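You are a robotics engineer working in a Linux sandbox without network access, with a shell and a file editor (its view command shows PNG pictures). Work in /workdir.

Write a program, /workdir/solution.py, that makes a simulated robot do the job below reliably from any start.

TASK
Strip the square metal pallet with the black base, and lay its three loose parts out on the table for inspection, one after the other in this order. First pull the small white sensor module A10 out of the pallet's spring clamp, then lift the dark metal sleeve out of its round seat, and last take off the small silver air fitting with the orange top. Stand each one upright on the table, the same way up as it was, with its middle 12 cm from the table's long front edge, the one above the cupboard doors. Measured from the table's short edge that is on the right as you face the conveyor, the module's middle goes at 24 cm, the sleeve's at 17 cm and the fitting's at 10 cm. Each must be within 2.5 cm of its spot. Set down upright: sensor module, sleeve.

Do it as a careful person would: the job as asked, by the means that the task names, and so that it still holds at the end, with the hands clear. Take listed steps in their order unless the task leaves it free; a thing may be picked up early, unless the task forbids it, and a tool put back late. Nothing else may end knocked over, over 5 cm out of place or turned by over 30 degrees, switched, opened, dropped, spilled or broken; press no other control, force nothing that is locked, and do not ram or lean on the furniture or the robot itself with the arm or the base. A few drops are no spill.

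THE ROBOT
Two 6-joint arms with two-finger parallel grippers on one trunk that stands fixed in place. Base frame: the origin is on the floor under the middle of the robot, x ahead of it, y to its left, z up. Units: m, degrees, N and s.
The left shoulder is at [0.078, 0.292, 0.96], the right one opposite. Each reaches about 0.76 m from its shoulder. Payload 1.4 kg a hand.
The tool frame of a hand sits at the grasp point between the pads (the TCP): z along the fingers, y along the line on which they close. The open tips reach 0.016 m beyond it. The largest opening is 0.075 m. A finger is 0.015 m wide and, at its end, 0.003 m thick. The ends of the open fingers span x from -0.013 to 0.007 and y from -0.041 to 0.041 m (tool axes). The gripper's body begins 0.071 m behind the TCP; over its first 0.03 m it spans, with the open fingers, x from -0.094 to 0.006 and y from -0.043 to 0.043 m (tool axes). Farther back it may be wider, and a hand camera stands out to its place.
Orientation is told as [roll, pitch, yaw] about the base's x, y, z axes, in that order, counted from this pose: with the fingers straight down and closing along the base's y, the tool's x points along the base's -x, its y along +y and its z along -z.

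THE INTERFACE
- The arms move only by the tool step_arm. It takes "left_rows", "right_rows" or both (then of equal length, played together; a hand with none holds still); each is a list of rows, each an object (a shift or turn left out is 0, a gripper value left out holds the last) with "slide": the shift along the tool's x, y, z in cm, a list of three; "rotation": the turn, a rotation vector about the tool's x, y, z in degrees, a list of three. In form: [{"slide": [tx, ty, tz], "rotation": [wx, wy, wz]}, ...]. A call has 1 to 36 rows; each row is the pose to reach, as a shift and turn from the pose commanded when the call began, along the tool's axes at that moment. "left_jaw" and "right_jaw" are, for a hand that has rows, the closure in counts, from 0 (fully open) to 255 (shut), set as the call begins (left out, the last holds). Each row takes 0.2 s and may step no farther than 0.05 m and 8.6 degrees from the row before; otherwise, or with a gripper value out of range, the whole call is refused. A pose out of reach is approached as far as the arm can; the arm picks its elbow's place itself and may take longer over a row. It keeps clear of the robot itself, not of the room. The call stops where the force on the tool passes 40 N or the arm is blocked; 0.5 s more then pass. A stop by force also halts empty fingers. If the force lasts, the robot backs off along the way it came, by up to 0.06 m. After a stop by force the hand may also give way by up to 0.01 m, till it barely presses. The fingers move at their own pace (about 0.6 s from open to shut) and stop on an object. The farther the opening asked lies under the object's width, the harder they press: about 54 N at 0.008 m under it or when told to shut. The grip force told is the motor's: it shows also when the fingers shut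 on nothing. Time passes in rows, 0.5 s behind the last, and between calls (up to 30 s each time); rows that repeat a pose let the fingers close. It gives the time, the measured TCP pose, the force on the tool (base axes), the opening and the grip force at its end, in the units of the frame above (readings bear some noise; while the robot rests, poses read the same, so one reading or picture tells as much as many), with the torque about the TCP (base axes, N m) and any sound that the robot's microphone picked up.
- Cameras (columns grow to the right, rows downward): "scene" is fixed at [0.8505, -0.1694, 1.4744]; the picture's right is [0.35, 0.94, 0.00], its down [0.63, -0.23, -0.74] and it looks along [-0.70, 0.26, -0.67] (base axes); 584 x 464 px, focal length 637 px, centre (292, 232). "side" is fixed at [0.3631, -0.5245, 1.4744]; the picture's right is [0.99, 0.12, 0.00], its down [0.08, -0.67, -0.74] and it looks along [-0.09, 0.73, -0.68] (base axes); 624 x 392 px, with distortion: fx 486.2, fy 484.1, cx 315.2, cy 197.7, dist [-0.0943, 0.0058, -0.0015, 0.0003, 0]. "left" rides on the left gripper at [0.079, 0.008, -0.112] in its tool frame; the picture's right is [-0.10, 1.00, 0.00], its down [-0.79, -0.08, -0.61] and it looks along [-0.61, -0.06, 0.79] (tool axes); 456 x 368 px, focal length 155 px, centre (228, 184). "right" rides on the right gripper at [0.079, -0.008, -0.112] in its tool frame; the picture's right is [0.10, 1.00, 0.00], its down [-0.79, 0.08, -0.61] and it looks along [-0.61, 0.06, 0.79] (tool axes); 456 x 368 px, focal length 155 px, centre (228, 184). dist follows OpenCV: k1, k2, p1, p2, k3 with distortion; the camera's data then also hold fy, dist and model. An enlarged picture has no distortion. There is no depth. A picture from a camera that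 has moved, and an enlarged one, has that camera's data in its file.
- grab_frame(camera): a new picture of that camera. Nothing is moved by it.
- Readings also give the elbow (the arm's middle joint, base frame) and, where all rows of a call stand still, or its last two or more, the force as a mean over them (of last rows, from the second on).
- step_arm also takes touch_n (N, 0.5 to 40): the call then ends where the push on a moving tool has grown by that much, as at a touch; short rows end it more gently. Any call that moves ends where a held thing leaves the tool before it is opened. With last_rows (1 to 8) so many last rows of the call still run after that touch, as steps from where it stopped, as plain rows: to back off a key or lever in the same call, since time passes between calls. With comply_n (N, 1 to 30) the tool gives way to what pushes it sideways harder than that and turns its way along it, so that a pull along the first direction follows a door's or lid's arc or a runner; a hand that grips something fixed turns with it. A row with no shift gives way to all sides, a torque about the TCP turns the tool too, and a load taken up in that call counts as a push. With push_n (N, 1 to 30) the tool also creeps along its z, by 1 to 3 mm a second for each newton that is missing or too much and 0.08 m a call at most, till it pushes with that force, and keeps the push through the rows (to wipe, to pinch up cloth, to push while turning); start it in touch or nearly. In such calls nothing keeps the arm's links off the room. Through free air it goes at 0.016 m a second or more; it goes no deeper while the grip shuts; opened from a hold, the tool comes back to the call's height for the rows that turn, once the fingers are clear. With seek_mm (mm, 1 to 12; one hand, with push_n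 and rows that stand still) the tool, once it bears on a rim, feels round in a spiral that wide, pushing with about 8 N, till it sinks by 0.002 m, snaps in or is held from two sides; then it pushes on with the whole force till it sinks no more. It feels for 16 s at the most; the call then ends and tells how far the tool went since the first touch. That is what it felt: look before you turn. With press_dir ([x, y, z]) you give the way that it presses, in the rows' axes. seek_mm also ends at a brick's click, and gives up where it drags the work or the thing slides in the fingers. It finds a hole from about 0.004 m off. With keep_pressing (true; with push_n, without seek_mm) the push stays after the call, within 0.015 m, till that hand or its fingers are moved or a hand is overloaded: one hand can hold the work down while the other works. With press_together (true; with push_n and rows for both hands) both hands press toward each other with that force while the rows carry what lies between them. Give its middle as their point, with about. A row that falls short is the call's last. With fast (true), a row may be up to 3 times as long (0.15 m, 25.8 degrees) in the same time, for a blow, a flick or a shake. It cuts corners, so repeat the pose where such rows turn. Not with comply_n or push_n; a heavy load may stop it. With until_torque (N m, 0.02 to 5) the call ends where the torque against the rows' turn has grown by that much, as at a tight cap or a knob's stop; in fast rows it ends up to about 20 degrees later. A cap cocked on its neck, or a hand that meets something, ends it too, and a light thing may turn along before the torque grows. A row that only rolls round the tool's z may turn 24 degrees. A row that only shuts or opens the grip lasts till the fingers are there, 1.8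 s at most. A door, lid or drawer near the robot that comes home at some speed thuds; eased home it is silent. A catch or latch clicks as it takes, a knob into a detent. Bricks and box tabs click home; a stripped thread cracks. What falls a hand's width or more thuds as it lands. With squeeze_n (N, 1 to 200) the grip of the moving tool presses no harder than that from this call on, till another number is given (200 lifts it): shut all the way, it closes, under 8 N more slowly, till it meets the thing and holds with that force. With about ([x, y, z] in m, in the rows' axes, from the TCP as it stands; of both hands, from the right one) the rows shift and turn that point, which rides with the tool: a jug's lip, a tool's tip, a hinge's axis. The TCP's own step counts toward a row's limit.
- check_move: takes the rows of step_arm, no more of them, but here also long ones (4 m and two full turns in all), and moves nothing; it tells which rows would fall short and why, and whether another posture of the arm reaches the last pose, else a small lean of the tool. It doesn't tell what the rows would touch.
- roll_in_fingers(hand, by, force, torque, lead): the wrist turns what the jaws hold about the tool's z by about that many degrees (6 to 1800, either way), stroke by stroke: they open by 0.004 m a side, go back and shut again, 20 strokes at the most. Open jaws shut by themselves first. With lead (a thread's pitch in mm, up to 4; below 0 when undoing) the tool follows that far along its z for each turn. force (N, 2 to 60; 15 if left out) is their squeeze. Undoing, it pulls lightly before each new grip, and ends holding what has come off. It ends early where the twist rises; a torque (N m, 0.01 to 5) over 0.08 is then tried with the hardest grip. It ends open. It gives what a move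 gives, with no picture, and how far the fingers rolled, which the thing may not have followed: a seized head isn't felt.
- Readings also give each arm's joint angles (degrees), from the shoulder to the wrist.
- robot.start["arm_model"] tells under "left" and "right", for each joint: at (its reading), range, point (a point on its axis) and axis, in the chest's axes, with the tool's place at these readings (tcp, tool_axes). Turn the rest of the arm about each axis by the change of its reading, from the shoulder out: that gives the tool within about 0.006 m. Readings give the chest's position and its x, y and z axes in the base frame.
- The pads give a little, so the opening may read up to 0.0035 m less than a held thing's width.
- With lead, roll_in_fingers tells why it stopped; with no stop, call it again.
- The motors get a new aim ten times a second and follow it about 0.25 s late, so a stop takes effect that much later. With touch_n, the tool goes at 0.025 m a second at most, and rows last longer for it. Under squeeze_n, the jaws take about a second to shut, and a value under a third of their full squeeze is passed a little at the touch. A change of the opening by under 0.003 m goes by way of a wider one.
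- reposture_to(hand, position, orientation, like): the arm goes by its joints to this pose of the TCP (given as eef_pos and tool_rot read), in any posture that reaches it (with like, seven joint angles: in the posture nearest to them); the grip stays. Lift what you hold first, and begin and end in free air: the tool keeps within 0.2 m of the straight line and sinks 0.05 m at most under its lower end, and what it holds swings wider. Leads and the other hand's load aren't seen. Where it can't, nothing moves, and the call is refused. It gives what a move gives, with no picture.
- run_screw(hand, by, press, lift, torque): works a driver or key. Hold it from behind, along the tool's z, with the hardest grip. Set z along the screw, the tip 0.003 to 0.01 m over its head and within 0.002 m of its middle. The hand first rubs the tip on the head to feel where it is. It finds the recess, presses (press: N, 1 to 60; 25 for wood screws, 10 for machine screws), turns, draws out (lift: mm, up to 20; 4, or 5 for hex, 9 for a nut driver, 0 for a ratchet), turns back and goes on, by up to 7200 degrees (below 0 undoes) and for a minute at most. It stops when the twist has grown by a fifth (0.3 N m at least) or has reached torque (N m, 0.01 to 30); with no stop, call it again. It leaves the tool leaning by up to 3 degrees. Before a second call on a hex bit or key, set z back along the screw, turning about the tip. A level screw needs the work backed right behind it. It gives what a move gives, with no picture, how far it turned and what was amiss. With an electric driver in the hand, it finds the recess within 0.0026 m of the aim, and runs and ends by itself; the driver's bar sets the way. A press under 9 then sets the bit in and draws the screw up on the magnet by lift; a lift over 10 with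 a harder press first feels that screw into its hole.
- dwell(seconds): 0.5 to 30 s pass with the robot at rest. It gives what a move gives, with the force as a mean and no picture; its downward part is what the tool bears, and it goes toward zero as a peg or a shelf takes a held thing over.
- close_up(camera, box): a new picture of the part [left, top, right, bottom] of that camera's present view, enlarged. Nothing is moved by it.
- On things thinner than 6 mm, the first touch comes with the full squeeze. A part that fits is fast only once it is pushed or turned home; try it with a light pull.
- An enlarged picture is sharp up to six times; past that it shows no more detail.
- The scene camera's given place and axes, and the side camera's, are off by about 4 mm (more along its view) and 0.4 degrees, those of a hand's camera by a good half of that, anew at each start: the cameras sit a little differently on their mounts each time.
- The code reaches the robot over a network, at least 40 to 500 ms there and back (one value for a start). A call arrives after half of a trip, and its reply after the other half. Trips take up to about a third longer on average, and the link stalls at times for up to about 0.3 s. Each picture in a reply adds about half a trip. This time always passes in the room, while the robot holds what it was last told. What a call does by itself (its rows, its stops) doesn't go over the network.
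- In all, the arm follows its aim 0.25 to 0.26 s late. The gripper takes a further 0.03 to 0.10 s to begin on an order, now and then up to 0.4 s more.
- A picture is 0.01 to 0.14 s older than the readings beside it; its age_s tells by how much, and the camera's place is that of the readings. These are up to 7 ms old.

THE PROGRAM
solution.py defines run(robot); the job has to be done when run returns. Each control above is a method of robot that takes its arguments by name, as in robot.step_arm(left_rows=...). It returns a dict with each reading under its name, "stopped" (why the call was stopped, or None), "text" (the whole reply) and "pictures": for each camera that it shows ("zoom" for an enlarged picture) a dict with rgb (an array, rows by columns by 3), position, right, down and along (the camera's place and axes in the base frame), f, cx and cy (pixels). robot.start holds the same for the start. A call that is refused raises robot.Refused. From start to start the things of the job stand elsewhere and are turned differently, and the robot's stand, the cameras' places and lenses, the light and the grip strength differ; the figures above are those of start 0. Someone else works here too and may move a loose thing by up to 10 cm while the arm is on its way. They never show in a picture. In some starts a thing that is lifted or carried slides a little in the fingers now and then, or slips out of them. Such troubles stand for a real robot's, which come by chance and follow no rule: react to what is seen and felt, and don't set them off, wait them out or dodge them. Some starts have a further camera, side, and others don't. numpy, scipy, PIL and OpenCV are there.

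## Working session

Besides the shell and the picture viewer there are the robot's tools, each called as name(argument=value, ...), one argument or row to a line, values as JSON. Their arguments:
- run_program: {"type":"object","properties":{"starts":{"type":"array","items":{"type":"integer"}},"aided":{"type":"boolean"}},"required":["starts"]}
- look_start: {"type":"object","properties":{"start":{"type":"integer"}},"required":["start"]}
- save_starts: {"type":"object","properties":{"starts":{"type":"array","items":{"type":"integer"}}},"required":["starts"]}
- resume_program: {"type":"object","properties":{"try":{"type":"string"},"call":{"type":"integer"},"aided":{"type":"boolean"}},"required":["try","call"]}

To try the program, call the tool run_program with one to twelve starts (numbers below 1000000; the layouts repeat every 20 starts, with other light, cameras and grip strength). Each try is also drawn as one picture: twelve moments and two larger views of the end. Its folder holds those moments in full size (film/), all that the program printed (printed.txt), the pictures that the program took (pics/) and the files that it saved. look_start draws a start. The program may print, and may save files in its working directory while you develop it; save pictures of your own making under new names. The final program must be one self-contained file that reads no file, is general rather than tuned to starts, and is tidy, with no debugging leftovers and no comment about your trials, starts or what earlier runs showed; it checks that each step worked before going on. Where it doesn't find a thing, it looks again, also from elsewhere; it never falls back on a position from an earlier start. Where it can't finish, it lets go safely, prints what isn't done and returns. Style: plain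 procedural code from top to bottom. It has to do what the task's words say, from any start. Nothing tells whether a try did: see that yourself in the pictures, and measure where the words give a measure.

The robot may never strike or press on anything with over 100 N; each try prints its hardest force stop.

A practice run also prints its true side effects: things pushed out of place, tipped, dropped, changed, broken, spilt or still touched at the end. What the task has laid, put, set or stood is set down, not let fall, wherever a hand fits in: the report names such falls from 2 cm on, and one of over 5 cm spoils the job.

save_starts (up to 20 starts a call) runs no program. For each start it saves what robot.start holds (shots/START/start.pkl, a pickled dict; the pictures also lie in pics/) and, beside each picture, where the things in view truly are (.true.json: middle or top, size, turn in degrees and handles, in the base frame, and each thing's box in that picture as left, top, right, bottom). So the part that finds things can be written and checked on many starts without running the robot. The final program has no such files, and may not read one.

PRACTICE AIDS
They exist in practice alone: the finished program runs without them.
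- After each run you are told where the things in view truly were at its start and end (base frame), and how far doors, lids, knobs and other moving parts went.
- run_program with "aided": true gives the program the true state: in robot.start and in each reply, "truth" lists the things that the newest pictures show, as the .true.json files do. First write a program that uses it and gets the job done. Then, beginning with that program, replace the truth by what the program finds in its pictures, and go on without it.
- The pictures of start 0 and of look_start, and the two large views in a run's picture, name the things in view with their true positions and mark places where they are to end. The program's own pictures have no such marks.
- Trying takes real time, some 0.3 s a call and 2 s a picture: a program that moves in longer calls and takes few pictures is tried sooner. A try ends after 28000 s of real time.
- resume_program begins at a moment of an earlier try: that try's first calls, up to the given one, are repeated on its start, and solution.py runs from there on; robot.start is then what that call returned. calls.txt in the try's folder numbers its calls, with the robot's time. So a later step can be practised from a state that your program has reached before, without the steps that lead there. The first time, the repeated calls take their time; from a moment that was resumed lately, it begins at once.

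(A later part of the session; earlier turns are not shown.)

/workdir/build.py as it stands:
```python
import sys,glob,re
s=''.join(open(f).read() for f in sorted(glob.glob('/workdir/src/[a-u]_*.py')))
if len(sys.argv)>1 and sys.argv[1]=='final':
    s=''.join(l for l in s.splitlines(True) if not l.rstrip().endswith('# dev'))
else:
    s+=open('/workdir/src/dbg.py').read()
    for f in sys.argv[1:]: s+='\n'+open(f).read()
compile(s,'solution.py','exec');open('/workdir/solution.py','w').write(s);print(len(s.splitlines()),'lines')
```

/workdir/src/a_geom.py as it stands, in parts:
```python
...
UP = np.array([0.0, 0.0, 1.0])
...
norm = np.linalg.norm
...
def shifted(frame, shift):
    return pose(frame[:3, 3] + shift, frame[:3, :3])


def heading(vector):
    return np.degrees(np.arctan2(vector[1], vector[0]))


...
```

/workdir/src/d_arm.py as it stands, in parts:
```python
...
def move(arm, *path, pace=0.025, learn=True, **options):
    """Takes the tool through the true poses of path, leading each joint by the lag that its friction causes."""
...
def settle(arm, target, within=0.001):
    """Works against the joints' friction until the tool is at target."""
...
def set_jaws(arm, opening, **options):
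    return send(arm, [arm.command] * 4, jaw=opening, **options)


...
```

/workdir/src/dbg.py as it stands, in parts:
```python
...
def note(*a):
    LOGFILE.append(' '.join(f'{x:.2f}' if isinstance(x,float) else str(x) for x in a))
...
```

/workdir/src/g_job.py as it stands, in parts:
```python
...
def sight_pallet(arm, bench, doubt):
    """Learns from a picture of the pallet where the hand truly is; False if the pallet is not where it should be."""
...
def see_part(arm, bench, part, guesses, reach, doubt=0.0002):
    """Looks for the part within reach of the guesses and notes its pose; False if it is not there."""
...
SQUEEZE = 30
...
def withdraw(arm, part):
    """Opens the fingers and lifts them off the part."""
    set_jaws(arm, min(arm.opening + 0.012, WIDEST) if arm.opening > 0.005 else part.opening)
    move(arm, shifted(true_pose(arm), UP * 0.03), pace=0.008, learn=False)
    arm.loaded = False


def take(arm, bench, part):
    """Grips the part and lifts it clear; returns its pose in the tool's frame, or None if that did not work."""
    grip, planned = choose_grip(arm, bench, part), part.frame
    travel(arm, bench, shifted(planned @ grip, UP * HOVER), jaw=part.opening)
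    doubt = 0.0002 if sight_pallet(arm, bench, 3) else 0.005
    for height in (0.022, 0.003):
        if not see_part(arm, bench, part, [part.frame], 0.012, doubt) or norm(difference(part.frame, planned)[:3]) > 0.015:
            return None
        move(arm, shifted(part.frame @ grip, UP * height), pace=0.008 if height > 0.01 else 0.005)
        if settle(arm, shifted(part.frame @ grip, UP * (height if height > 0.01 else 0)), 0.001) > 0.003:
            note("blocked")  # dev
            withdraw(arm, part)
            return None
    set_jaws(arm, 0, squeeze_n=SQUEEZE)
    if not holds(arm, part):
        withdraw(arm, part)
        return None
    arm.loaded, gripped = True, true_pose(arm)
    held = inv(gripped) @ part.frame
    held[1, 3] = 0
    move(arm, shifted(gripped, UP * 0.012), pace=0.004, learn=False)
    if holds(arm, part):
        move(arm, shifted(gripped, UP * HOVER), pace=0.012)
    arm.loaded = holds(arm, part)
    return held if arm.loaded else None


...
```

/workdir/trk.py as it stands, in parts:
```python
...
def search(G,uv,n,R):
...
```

```bash
cd /workdir && cut -c1-170 runs/008_start6/log.txt; grep -v "^  " runs/008_start19/log.txt | cut -c1-150
```

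```text
  3.5 r [ 237.1 -411.  1000.2] [-0.5  0.3  0. ] lag [-1.5  1.3  0.9] op 75.00  
  6.2 l [ 239.7  411.5 1000.9] [ 0.4 -8.6  0. ] lag [ 0.3 -1.9 -0.6] op 75.00  
scene 0.66 [-1.9 -1.9  4.5 -0.3 -0.4 -0.2]
side 0.72 [ 3.4  0.5 -2.3  0.1 -0.6  0. ]
mount 0.70 [ 1.1  0.2  0.2  0.  -0.2 -0. ]
  19.5 l [482.3 149.1 950.6] [  0.  -12.1  -0. ] lag [ 0.9 -1.  -2.7] op 75.00  
sight 0.60 [-1.7 -5.2  4.7 -2.5 -3.6  0.5]
  24.5 l [339.4 -18.6 964.7] [ -4.1 -11.4  -0.1] lag [-1.2  0.1  7.6] op 75.00  
sight 0.48 [-1.8 -8.7  0.6  0.3  0.2 -0. ]
corner 0.75 [-169.7 -370.2]
== sensor module 0
  30.3 l [475.5 150.4 950.7] [  0.2 -11.3  -0.1] lag [ 3.2 -1.4 -2.9] op 75.00  
sight 0.56 [-2.4 -0.1 -1.1 -0.1  0.3 -0.3]
see sensor module 0.39 err [-0.1  0.1  0.8] tilt 0/0
  35.2 l [426.9 145.6 928. ] [ -0.4 -20.2  -0.3] lag [-0.8 -1.2  4.1] op 45.90  
sight 0.53 [ 5.3 -1.   6.5 -0.  -0.   0.1]
see sensor module 0.46 err [-0.2  0.   0.9] tilt 0/0
  38.8 l [424.8 145.4 906.3] [ -0.1 -20.   -0.1] lag [-0.5 -0.9 -3.6] op 45.90  
  39.9 l [424.8 145.2 904.9] [ -0.2 -20.1   0.3] lag [-0.9 -0.  -5.4] op 45.90  
see sensor module 0.45 err [-0.4  0.3  0.7] tilt 0/0
  42.0 l [424.2 145.4 884.1] [  0.1 -19.7  -0.1] lag [-1.4 -0.  -5.2] op 45.90  
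  43.1 l [423.9 145.8 881. ] [ -0.1 -19.9  -0.3] lag [ 0.5 -1.   2.8] op 45.90  
  44.2 l [424.4 145.2 883. ] [  0.  -19.9   0. ] lag [ 3.  -1.2  4.5] op 45.90  
  46.1 l [424.5 145.4 883.1] [  0.  -19.9   0. ] lag [ 2.9 -1.4  4.4] op 32.90  
  47.8 l [425.4 145.1 895.7] [ -0.1 -19.9   0. ] lag [ 2.2 -1.9  7.9] op 32.90  mod[430, 146, 885]t0y-90.0 
  49.3 l [424.6 145.4 929.3] [  0.  -19.9   0. ] lag [ 2.3 -1.6  7.4] op 32.90  mod[430, 146, 920]t0y-90.0 
  52.2 l [405.4  20.4 858.3] [  0.  -19.9 -19.9] lag [-2.   0.  -5.4] op 32.90  mod[409, 16, 845]t0y-110.0 
held sensor module 0.31 change [-3.1  0.1 -2.5 -0.2 -8.4  0.2] err [1.4 3.  6.1] tilt 8/0
  54.0 l [405.   20.8 839.2] [  0.  -19.9 -19.9] lag [-1.   1.1 -6.1] op 32.90  mod[409, 17, 826]t0y-110.0 
  54.9 l [405.2  21.  836.4] [  0.  -19.9 -19.9] lag [-1.2  0.9 -6.2] op 32.90  mod[409, 17, 823]t0y-110.0 
  55.8 l [405.5  21.  833.6] [  0.  -19.9 -19.9] lag [-1.5  0.9 -6.3] op 32.90  mod[409, 16, 820]t0y-110.0 
  56.6 l [404.7  21.  829.6] [  0.  -19.8 -19.9] lag [-0.7  0.9 -5.3] op 32.90  mod[408, 17, 816]t0y-110.0 
  57.5 l [405.   20.9 827.5] [  0.  -19.8 -19.9] lag [-1.   1.  -6.1] op 32.90  mod[409, 17, 814]t0y-110.0 
  58.4 l [405.2  20.6 827.2] [  0.  -19.9 -19.9] lag [-1.2  1.3 -8.8] op 32.90  
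  59.3 l [405.5  20.7 827.3] [ -0.  -20.  -19.9] lag [-1.5  1.2 -4.9] op 32.90  mod[409, 16, 814]t0y-110.0 
touch [-0.2 -0.4  3.4 -0.  -0.   0.1]
  61.0 l [405.8  20.5 827.3] [ -0.1 -20.  -19.9] lag [-1.8  1.4 -4.8] op 45.00  
  62.7 l [405.8  19.5 857.1] [  0. -20. -20.] lag [ 2.6 -2.3  8.4] op 45.00  
  65.4 l [340.8 -22.2 971.7] [ -5.1 -11.9  -0. ] lag [-1.6 -2.1  7.6] op 75.00  
sight 0.51 [ 1.   0.7  0.5  0.1 -0.   0.1]
corner 0.75 [-169.5 -370.1]
see sensor module 0.42 err [ 0.4  0.8 -0.6] tilt 0/0
== sleeve 0
  72.3 l [478.8 149.4 950.7] [  0.1 -11.8  -0. ] lag [ 2.3 -0.7 -3.2] op 75.00  
sight 0.56 [-0.4 -0.2 -0.5 -0.1  0.  -0. ]
see sleeve 0.45 err [ 0.3 -0.3  0.7] tilt 0/0
  77.2 l [476.1 163.2 918. ] [  0.2 -30.4 -19. ] lag [-0.6 -0.1  4.2] op 35.00  
sight 0.57 [-0.4  0.6  0.   0.3 -0.3  0. ]
see sleeve 0.41 err [ 0.7 -0.2  0.8] tilt 0/0
  80.8 l [474.1 163.9 892.7] [ -0.1 -29.6 -19.2] lag [-0.7  0.  -6. ] op 35.00  
  81.9 l [474.4 163.2 892.6] [  0.1 -29.9 -19.3] lag [ 2.5 -0.4  5.8] op 35.00  
  83.0 l [475.4 162.8 894.6] [  0.1 -30.  -19.3] lag [ 2.9 -0.6  4. ] op 35.00  
  84.1 l [475.4 162.9 893.7] [ -0.1 -30.  -19.2] lag [-0.6  0.5  0.6] op 35.00  
see sleeve 0.40 err [ 0.7 -0.7  0.9] tilt 0/0
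  86.2 l [474.5 163.1 874. ] [  0.  -29.8 -19.6] lag [-1.5  0.2 -5.9] op 35.00  
  87.3 l [475.1 163.  871.9] [  0.2 -29.9 -19.6] lag [-1.6  0.3 -5.7] op 35.00  
  89.6 l [474.8 163.6 870.7] [  0.1 -29.7 -19.6] lag [-1.3 -0.3 -4.5] op 13.60  slv[481, 162, 859]t0y-90.0 
  91.3 l [476.1 162.9 883.2] [  0.1 -29.8 -19.7] lag [ 2.7 -1.2  8.8] op 13.60  slv[482, 162, 871]t0y-90.0 
  92.8 l [475.7 163.5 915.8] [  0.1 -29.8 -19.7] lag [ 2.3 -1.4  9.2] op 13.60  slv[481, 162, 904]t0y-90.0 
  96.8 l [403.2 -45.8 857.4] [  0.1 -29.3 -34.7] lag [-1.6 -0.4 -6.4] op 13.60  slv[408, -51, 842]t1y-105.0 
held sleeve 0.52 change [ 0.5 -0.1 -0.7  0.1  2.  -0. ] err [1.2 1.3 3.9] tilt 2/1
  98.5 l [403.1 -45.1 837.3] [  0.2 -29.4 -34.6] lag [-0.3 -0.  -5.9] op 13.60  slv[407, -51, 822]t1y-105.0 
  99.3 l [403.7 -45.5 834.5] [  0.2 -29.4 -34.6] lag [-0.9  0.4 -6. ] op 13.60  slv[408, -51, 819]t1y-105.0 
  100.2 l [404.2 -46.  831.8] [  0.2 -29.4 -34.6] lag [-1.4  0.9 -6.2] op 13.60  slv[408, -52, 816]t1y-105.0 
  101.2 l [403.5 -45.8 829.1] [  0.2 -29.4 -34.6] lag [-0.7  0.7 -6.4] op 13.60  slv[408, -51, 813]t1y-105.0 
  102.1 l [405.7 -46.9 827.5] [  0.  -30.  -34.5] lag [-2.9  1.9 -7.6] op 13.60  slv[409, -53, 812]t1y-105.0 
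  103.0 l [406.7 -48.  827.4] [ -0.1 -30.4 -34.5] lag [ -3.9   3.  -10.3] op 13.60  slv[410, -54, 812]t1y-105.0 
  104.0 l [406.5 -48.1 827.6] [ -0.1 -30.4 -34.5] lag [-3.7  3.1 -6.5] op 13.60  
touch [ 2.4 -2.2  4.4 -0.5 -0.4  0.1]
  105.7 l [404.2 -45.6 823.9] [  0.  -29.9 -34.5] lag [-1.3  0.7 -2.9] op 25.70  slv[411, -54, 811]t0y-105.0 
  107.3 l [404.5 -46.5 853.9] [  0.1 -30.  -34.6] lag [ 2.4 -2.5 10. ] op 25.70  
  110.8 l [341.4 -21.2 972.3] [ -5.3 -12.    0.2] lag [-1.1 -2.   7.5] op 74.70  
sight 0.52 [ 0.1 -0.1  0.2  0.  -0.  -0. ]
corner 0.76 [-169.5 -369.8]
see sleeve 0.45 err [0.2 0.5 0.5] tilt 0/0
== air fitting 0
  117.3 l [479.7 148.8 950.8] [  0.  -11.9  -0. ] lag [ 1.8  0.3 -2.6] op 74.70  
sight 0.57 [-0.4 -0.3 -0.7  0.1 -0.4  0.3]
see air fitting 0.05 err [-37.  -40.4   0.7] tilt 0/0
see air fitting 0.42 err [-0.  -0.4  0.9] tilt 0/0
  123.0 l [505.3 203.7 915.5] [  0.4 -35.1 -31.7] lag [-0.1 -0.1  4.7] op 35.30  
sight 0.56 [ 0.1  2.7  0.  -0.2 -0.  -0.1]
see air fitting 0.47 err [-0.7  0.4  0.9] tilt 0/0
  126.6 l [502.3 204.5 890.3] [  0.2 -34.8 -31.1] lag [-1.2 -1.2 -6.2] op 35.30  
  127.7 l [502.8 204.2 890.8] [ -0.1 -35.  -30.5] lag [ 3.2 -2.   7.3] op 35.30  
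see air fitting 0.37 err [-0.7 -1.7  0.9] tilt 0/0
  129.8 l [502.8 203.4 871.8] [  0.2 -35.1 -30.7] lag [-1.7 -2.5 -6. ] op 35.30  
  130.8 l [501.6 201.5 867.8] [ -0.2 -34.6 -30.6] lag [ 2.6 -2.5 -1.3] op 35.30  
  131.9 l [503.5 202.5 869. ] [  0.  -35.  -30.6] lag [ 3.5 -1.3  9.3] op 35.30  
  133.1 l [503.  201.6 870.2] [  0.1 -35.1 -30.7] lag [ 0.9 -1.5  5.5] op 35.30  
  135.3 l [502.9 201.4 870.2] [  0.  -35.1 -30.7] lag [ 1.  -1.3  5.5] op 12.10  fit[510, 200, 857]t0y-91.0 
  137.0 l [503.5 201.3 883. ] [  0.2 -35.5 -30.9] lag [ 3.2 -1.5  9.6] op 12.10  fit[511, 200, 870]t1y-91.0 
  138.6 l [503.6 201.5 916.4] [  0.2 -35.5 -30.8] lag [ 2.3 -1.7  9.2] op 12.10  fit[511, 200, 905]t1y-91.0 
  143.5 l [ 403.1 -115.5  857.9] [ -0.2 -35.2 -40.8] lag [-1.  -0.3 -6.6] op 12.10  fit[409, -121, 841]t1y-101.0 
held air fitting 0.44 change [-0.6 -0.   0.1  0.1  0.4 -0. ] err [0.4 0.3 4.8] tilt 0/1
  145.4 l [ 404.3 -113.4  836.2] [  0.3 -34.6 -40.8] lag [ 0.2 -0.5 -5.1] op 12.10  fit[409, -119, 819]t1y-101.0 
  146.3 l [ 404.5 -114.6  835.1] [  0.3 -34.8 -40.8] lag [ 0.   0.7 -6.9] op 12.10  fit[410, -120, 818]t1y-101.0 
  147.2 l [ 404.9 -114.8  832.8] [  0.3 -34.8 -40.8] lag [-0.3  0.9 -7.5] op 12.10  fit[410, -121, 816]t1y-101.0 
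  148.1 l [ 405.5 -114.4  830.1] [  0.3 -34.9 -40.7] lag [-0.9  0.6 -7.6] op 12.10  fit[410, -121, 813]t1y-101.0 
  149.0 l [ 405.3 -115.3  827.5] [  0.3 -35.  -40.8] lag [-0.7  1.5 -7.9] op 12.10  fit[410, -121, 810]t1y-101.0 
  149.9 l [ 406.5 -116.6  827.4] [  0.1 -35.4 -40.7] lag [ -1.9   2.8 -10.7] op 12.10  fit[412, -123, 810]t1y-101.0 
  150.8 l [ 407.2 -115.8  827.7] [  0.1 -35.4 -40.6] lag [-2.6  2.  -7. ] op 12.10  
touch [ 2.7 -0.7  5.  -0.1 -0.3  0.2]
  152.3 l [ 407.  -115.9  827.7] [  0.1 -35.4 -40.7] lag [-2.4  2.1 -7. ] op 24.20  fit[412, -122, 810]t0y-101.0 
  154.0 l [ 408.2 -117.2  857.8] [  0.  -35.4 -40.6] lag [ 1.1 -1.9 11. ] op 24.20  
  157.9 l [341.5 -21.9 973.1] [ -5.3 -12.3  -0.1] lag [-0.1  0.3  7.1] op 75.00  
sight 0.54 [-1.5 -1.1 -0.1 -0.  -0.1 -0.2]
corner 0.75 [-169.2 -369.5]
see air fitting 0.41 err [-0.1  0.9  0.5] tilt 0/0
see sensor module 0.36 err [ 0.9  1.3 -0.6] tilt 0/0
see sleeve 0.46 err [0.4 0.7 0.5] tilt 0/0
see air fitting 0.41 err [-0.2  0.9  0.5] tilt 0/0
scene 0.32
side 0.73 [-1.7 -3.4 -5.6 -0.4 -0.3 -0. ]
mount 0.75 [ 1.1  1.5 -0.6  0.2 -0.  -0.1]
sight 0.56 [-1.6  2.5 -8.5  1.7  2.5  0.7]
sight 0.51 [ 3.4  4.7 -3.2  0.6  0.3 -0. ]
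corner 0.77 [-169.2 -369.6]
== sensor module 0
sight 0.57 [-0.7 -0.7 -0.3  0.1  0.4 -0.3]
see sensor module 0.40 err [0.1 0.2 0.8] tilt 0/0
sight 0.54 [-0.3  2.3 -1.4  0.1 -0.1  0.1]
see sensor module 0.50 err [-0.2 -0.   0.7] tilt 0/0
see sensor module 0.49 err [-1.  -0.3  0.6] tilt 0/0
held sensor module 0.37 change [ 0.2  0.1  0.8 -0.2  1.  -0.2] err [-1.1 -1.1 -1.9] tilt 1/0
touch [ 0.4 -0.4 -1.3 -0.1 -0.  -0.2]
sight 0.52 [-0.   0.1 -0.  -0.   0.   0. ]
corner 0.77 [-168.9 -369.6]
see sensor module 0.27 err [ 1.4  0.8 -0.6] tilt 0/0
== sleeve 0
sight 0.57 [-0.3 -0.1 -0.7  0.  -0.4  0.2]
see sleeve 0.46 err [ 0.4 -0.2  0.7] tilt 0/0
sight 0.58 [-2.3 -0.8 -1.9  0.6  0.2 -0. ]
see sleeve 0.41 err [ 0.4 -0.8  0.8] tilt 0/0
see sleeve 0.42 err [-1.2 -0.8  0.9] tilt 0/0
held sleeve 0.53 change [ 0.5 -0.   1.3  0.4  2.2 -0.2] err [-1.4 -3.8  0.6] tilt 2/1
touch [ 0.2 -3.   1.5 -0.5 -0.3 -0. ]
sight 0.53 [ 0.3  0.2  0.2  0.   0.  -0. ]
corner 0.77 [-168.9 -369.7]
see sleeve 0.45 err [0.5 1.1 0.5] tilt 0/0
== air fitting 0
sight 0.58 [-0.2 -0.2 -0.1  0.  -0.  -0. ]
see air fitting 0.05 err [-38.6 -40.4   0.7] tilt 0/0
see air fitting 0.44 err [-0.  -0.3  0.9] tilt 0/0
sight 0.54 [ 0.4 -1.2 -0.8 -0.5 -0.3 -0.1]
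see air fitting 0.47 err [-0.6  0.3  0.9] tilt 0/0
see air fitting 0.38 err [-2.9  0.5  0.8] tilt 0/0
held air fitting 0.39 change [-0.4  0.1  3.3  0.2  0.4 -0.1] err [-0.5 -1.1  0.2] tilt 1/0
touch [ 0.9 -2.7  2.1 -0.6 -0.4  0.1]
sight 0.55 [-1.7 -1.4 -0.3  0.1 -0.1 -0.2]
corner 0.76 [-168.6 -369.5]
see air fitting 0.41 err [0.6 1.4 0.5] tilt 0/0
see sensor module 0.33 err [ 0.9  0.5 -0.5] tilt 0/0
see sleeve 0.44 err [0.9 1.  0.5] tilt 0/0
see air fitting 0.42 err [0.6 1.5 0.5] tilt 0/0
```

```bash
cd /workdir && python - <<'EOF'
s=open('src/g_job.py').read()
i=s.index("    doubt = 0.0002 if sight_pallet");j=s.index("    set_jaws(arm, 0, squeeze_n=SQUEEZE)")
s=s[:i]+'''    doubt = 0.0002 if sight_pallet(arm, bench, 3) else 0.005
    if not see_part(arm, bench, part, [planned], 0.012, doubt) or apart(part.frame, planned) > 0.015:
        return None
    seen = part.frame
    move(arm, shifted(seen @ grip, UP * 0.022), pace=0.008)
    settle(arm, shifted(seen @ grip, UP * 0.022), 0.0015)
    if not see_part(arm, bench, part, [seen], 0.008, doubt) or apart(part.frame, seen) > 0.007:
        return None
    if doubt < 0.001:
        part.frame = seen
    move(arm, shifted(part.frame @ grip, UP * 0.003), pace=0.005)
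    if settle(arm, part.frame @ grip) > 0.004:
        note("blocked")  # dev
        withdraw(arm, part)
        return None
'''+s[j:]
open('src/g_job.py','w').write(s)
s=open('src/a_geom.py').read()
s=s.replace('''def heading(vector):''','''def apart(frame, other):
    return norm(frame[:3, 3] - other[:3, 3])


def heading(vector):''')
open('src/a_geom.py','w').write(s)
EOF
cat > summ.py <<'EOF'
import sys,glob,re,pickle
import numpy as np
for d in sorted(glob.glob(f'runs/{sys.argv[1]}_start*'),key=lambda d:int(d.split('start')[1])):
    try: L=open(d+'/log.txt').read().split('\n')
    except FileNotFoundError: print(d,'no log');continue
    g=lambda p:[l for l in L if l.startswith(p)]
    q=[float(l.split()[1]) for l in g('sight')]
    see=[float(re.search(r' (\d\.\d\d)',l).group(1)) for l in g('see')]
    T=pickle.load(open(d+'/trace.pkl','rb'));tr=T[-1]['truth'];e=''
    if tr:
        p=tr['workpiece pallet']['centre']
        for n,y in(('sensor module',-.13),('worn lens sleeve',-.2),('air fitting',-.27)):
            c=tr[n]['centre'];e+=f" {np.hypot(c[0]-p[0]+.05,c[1]-p[1]-y)*1000:.0f}/{tr[n]['tilt']}"
    print(d.split('start')[1],'tries',len(g('==')),'err',e,'sight',min(q,default=0),'see',min([s for s in see if s>.2],default=0),[s for s in see if s<=.2],'held',[(re.search(r' (\d\.\d\d)',l).group(1),l.split('tilt ')[-1] if 'tilt' in l else '') for l in g('held ') if 'none' not in l],'touch',[float(l[7:-1].split()[2]) for l in g('touch')],*g('blocked'))
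EOF
python build.py
```

```text
1070 lines
```

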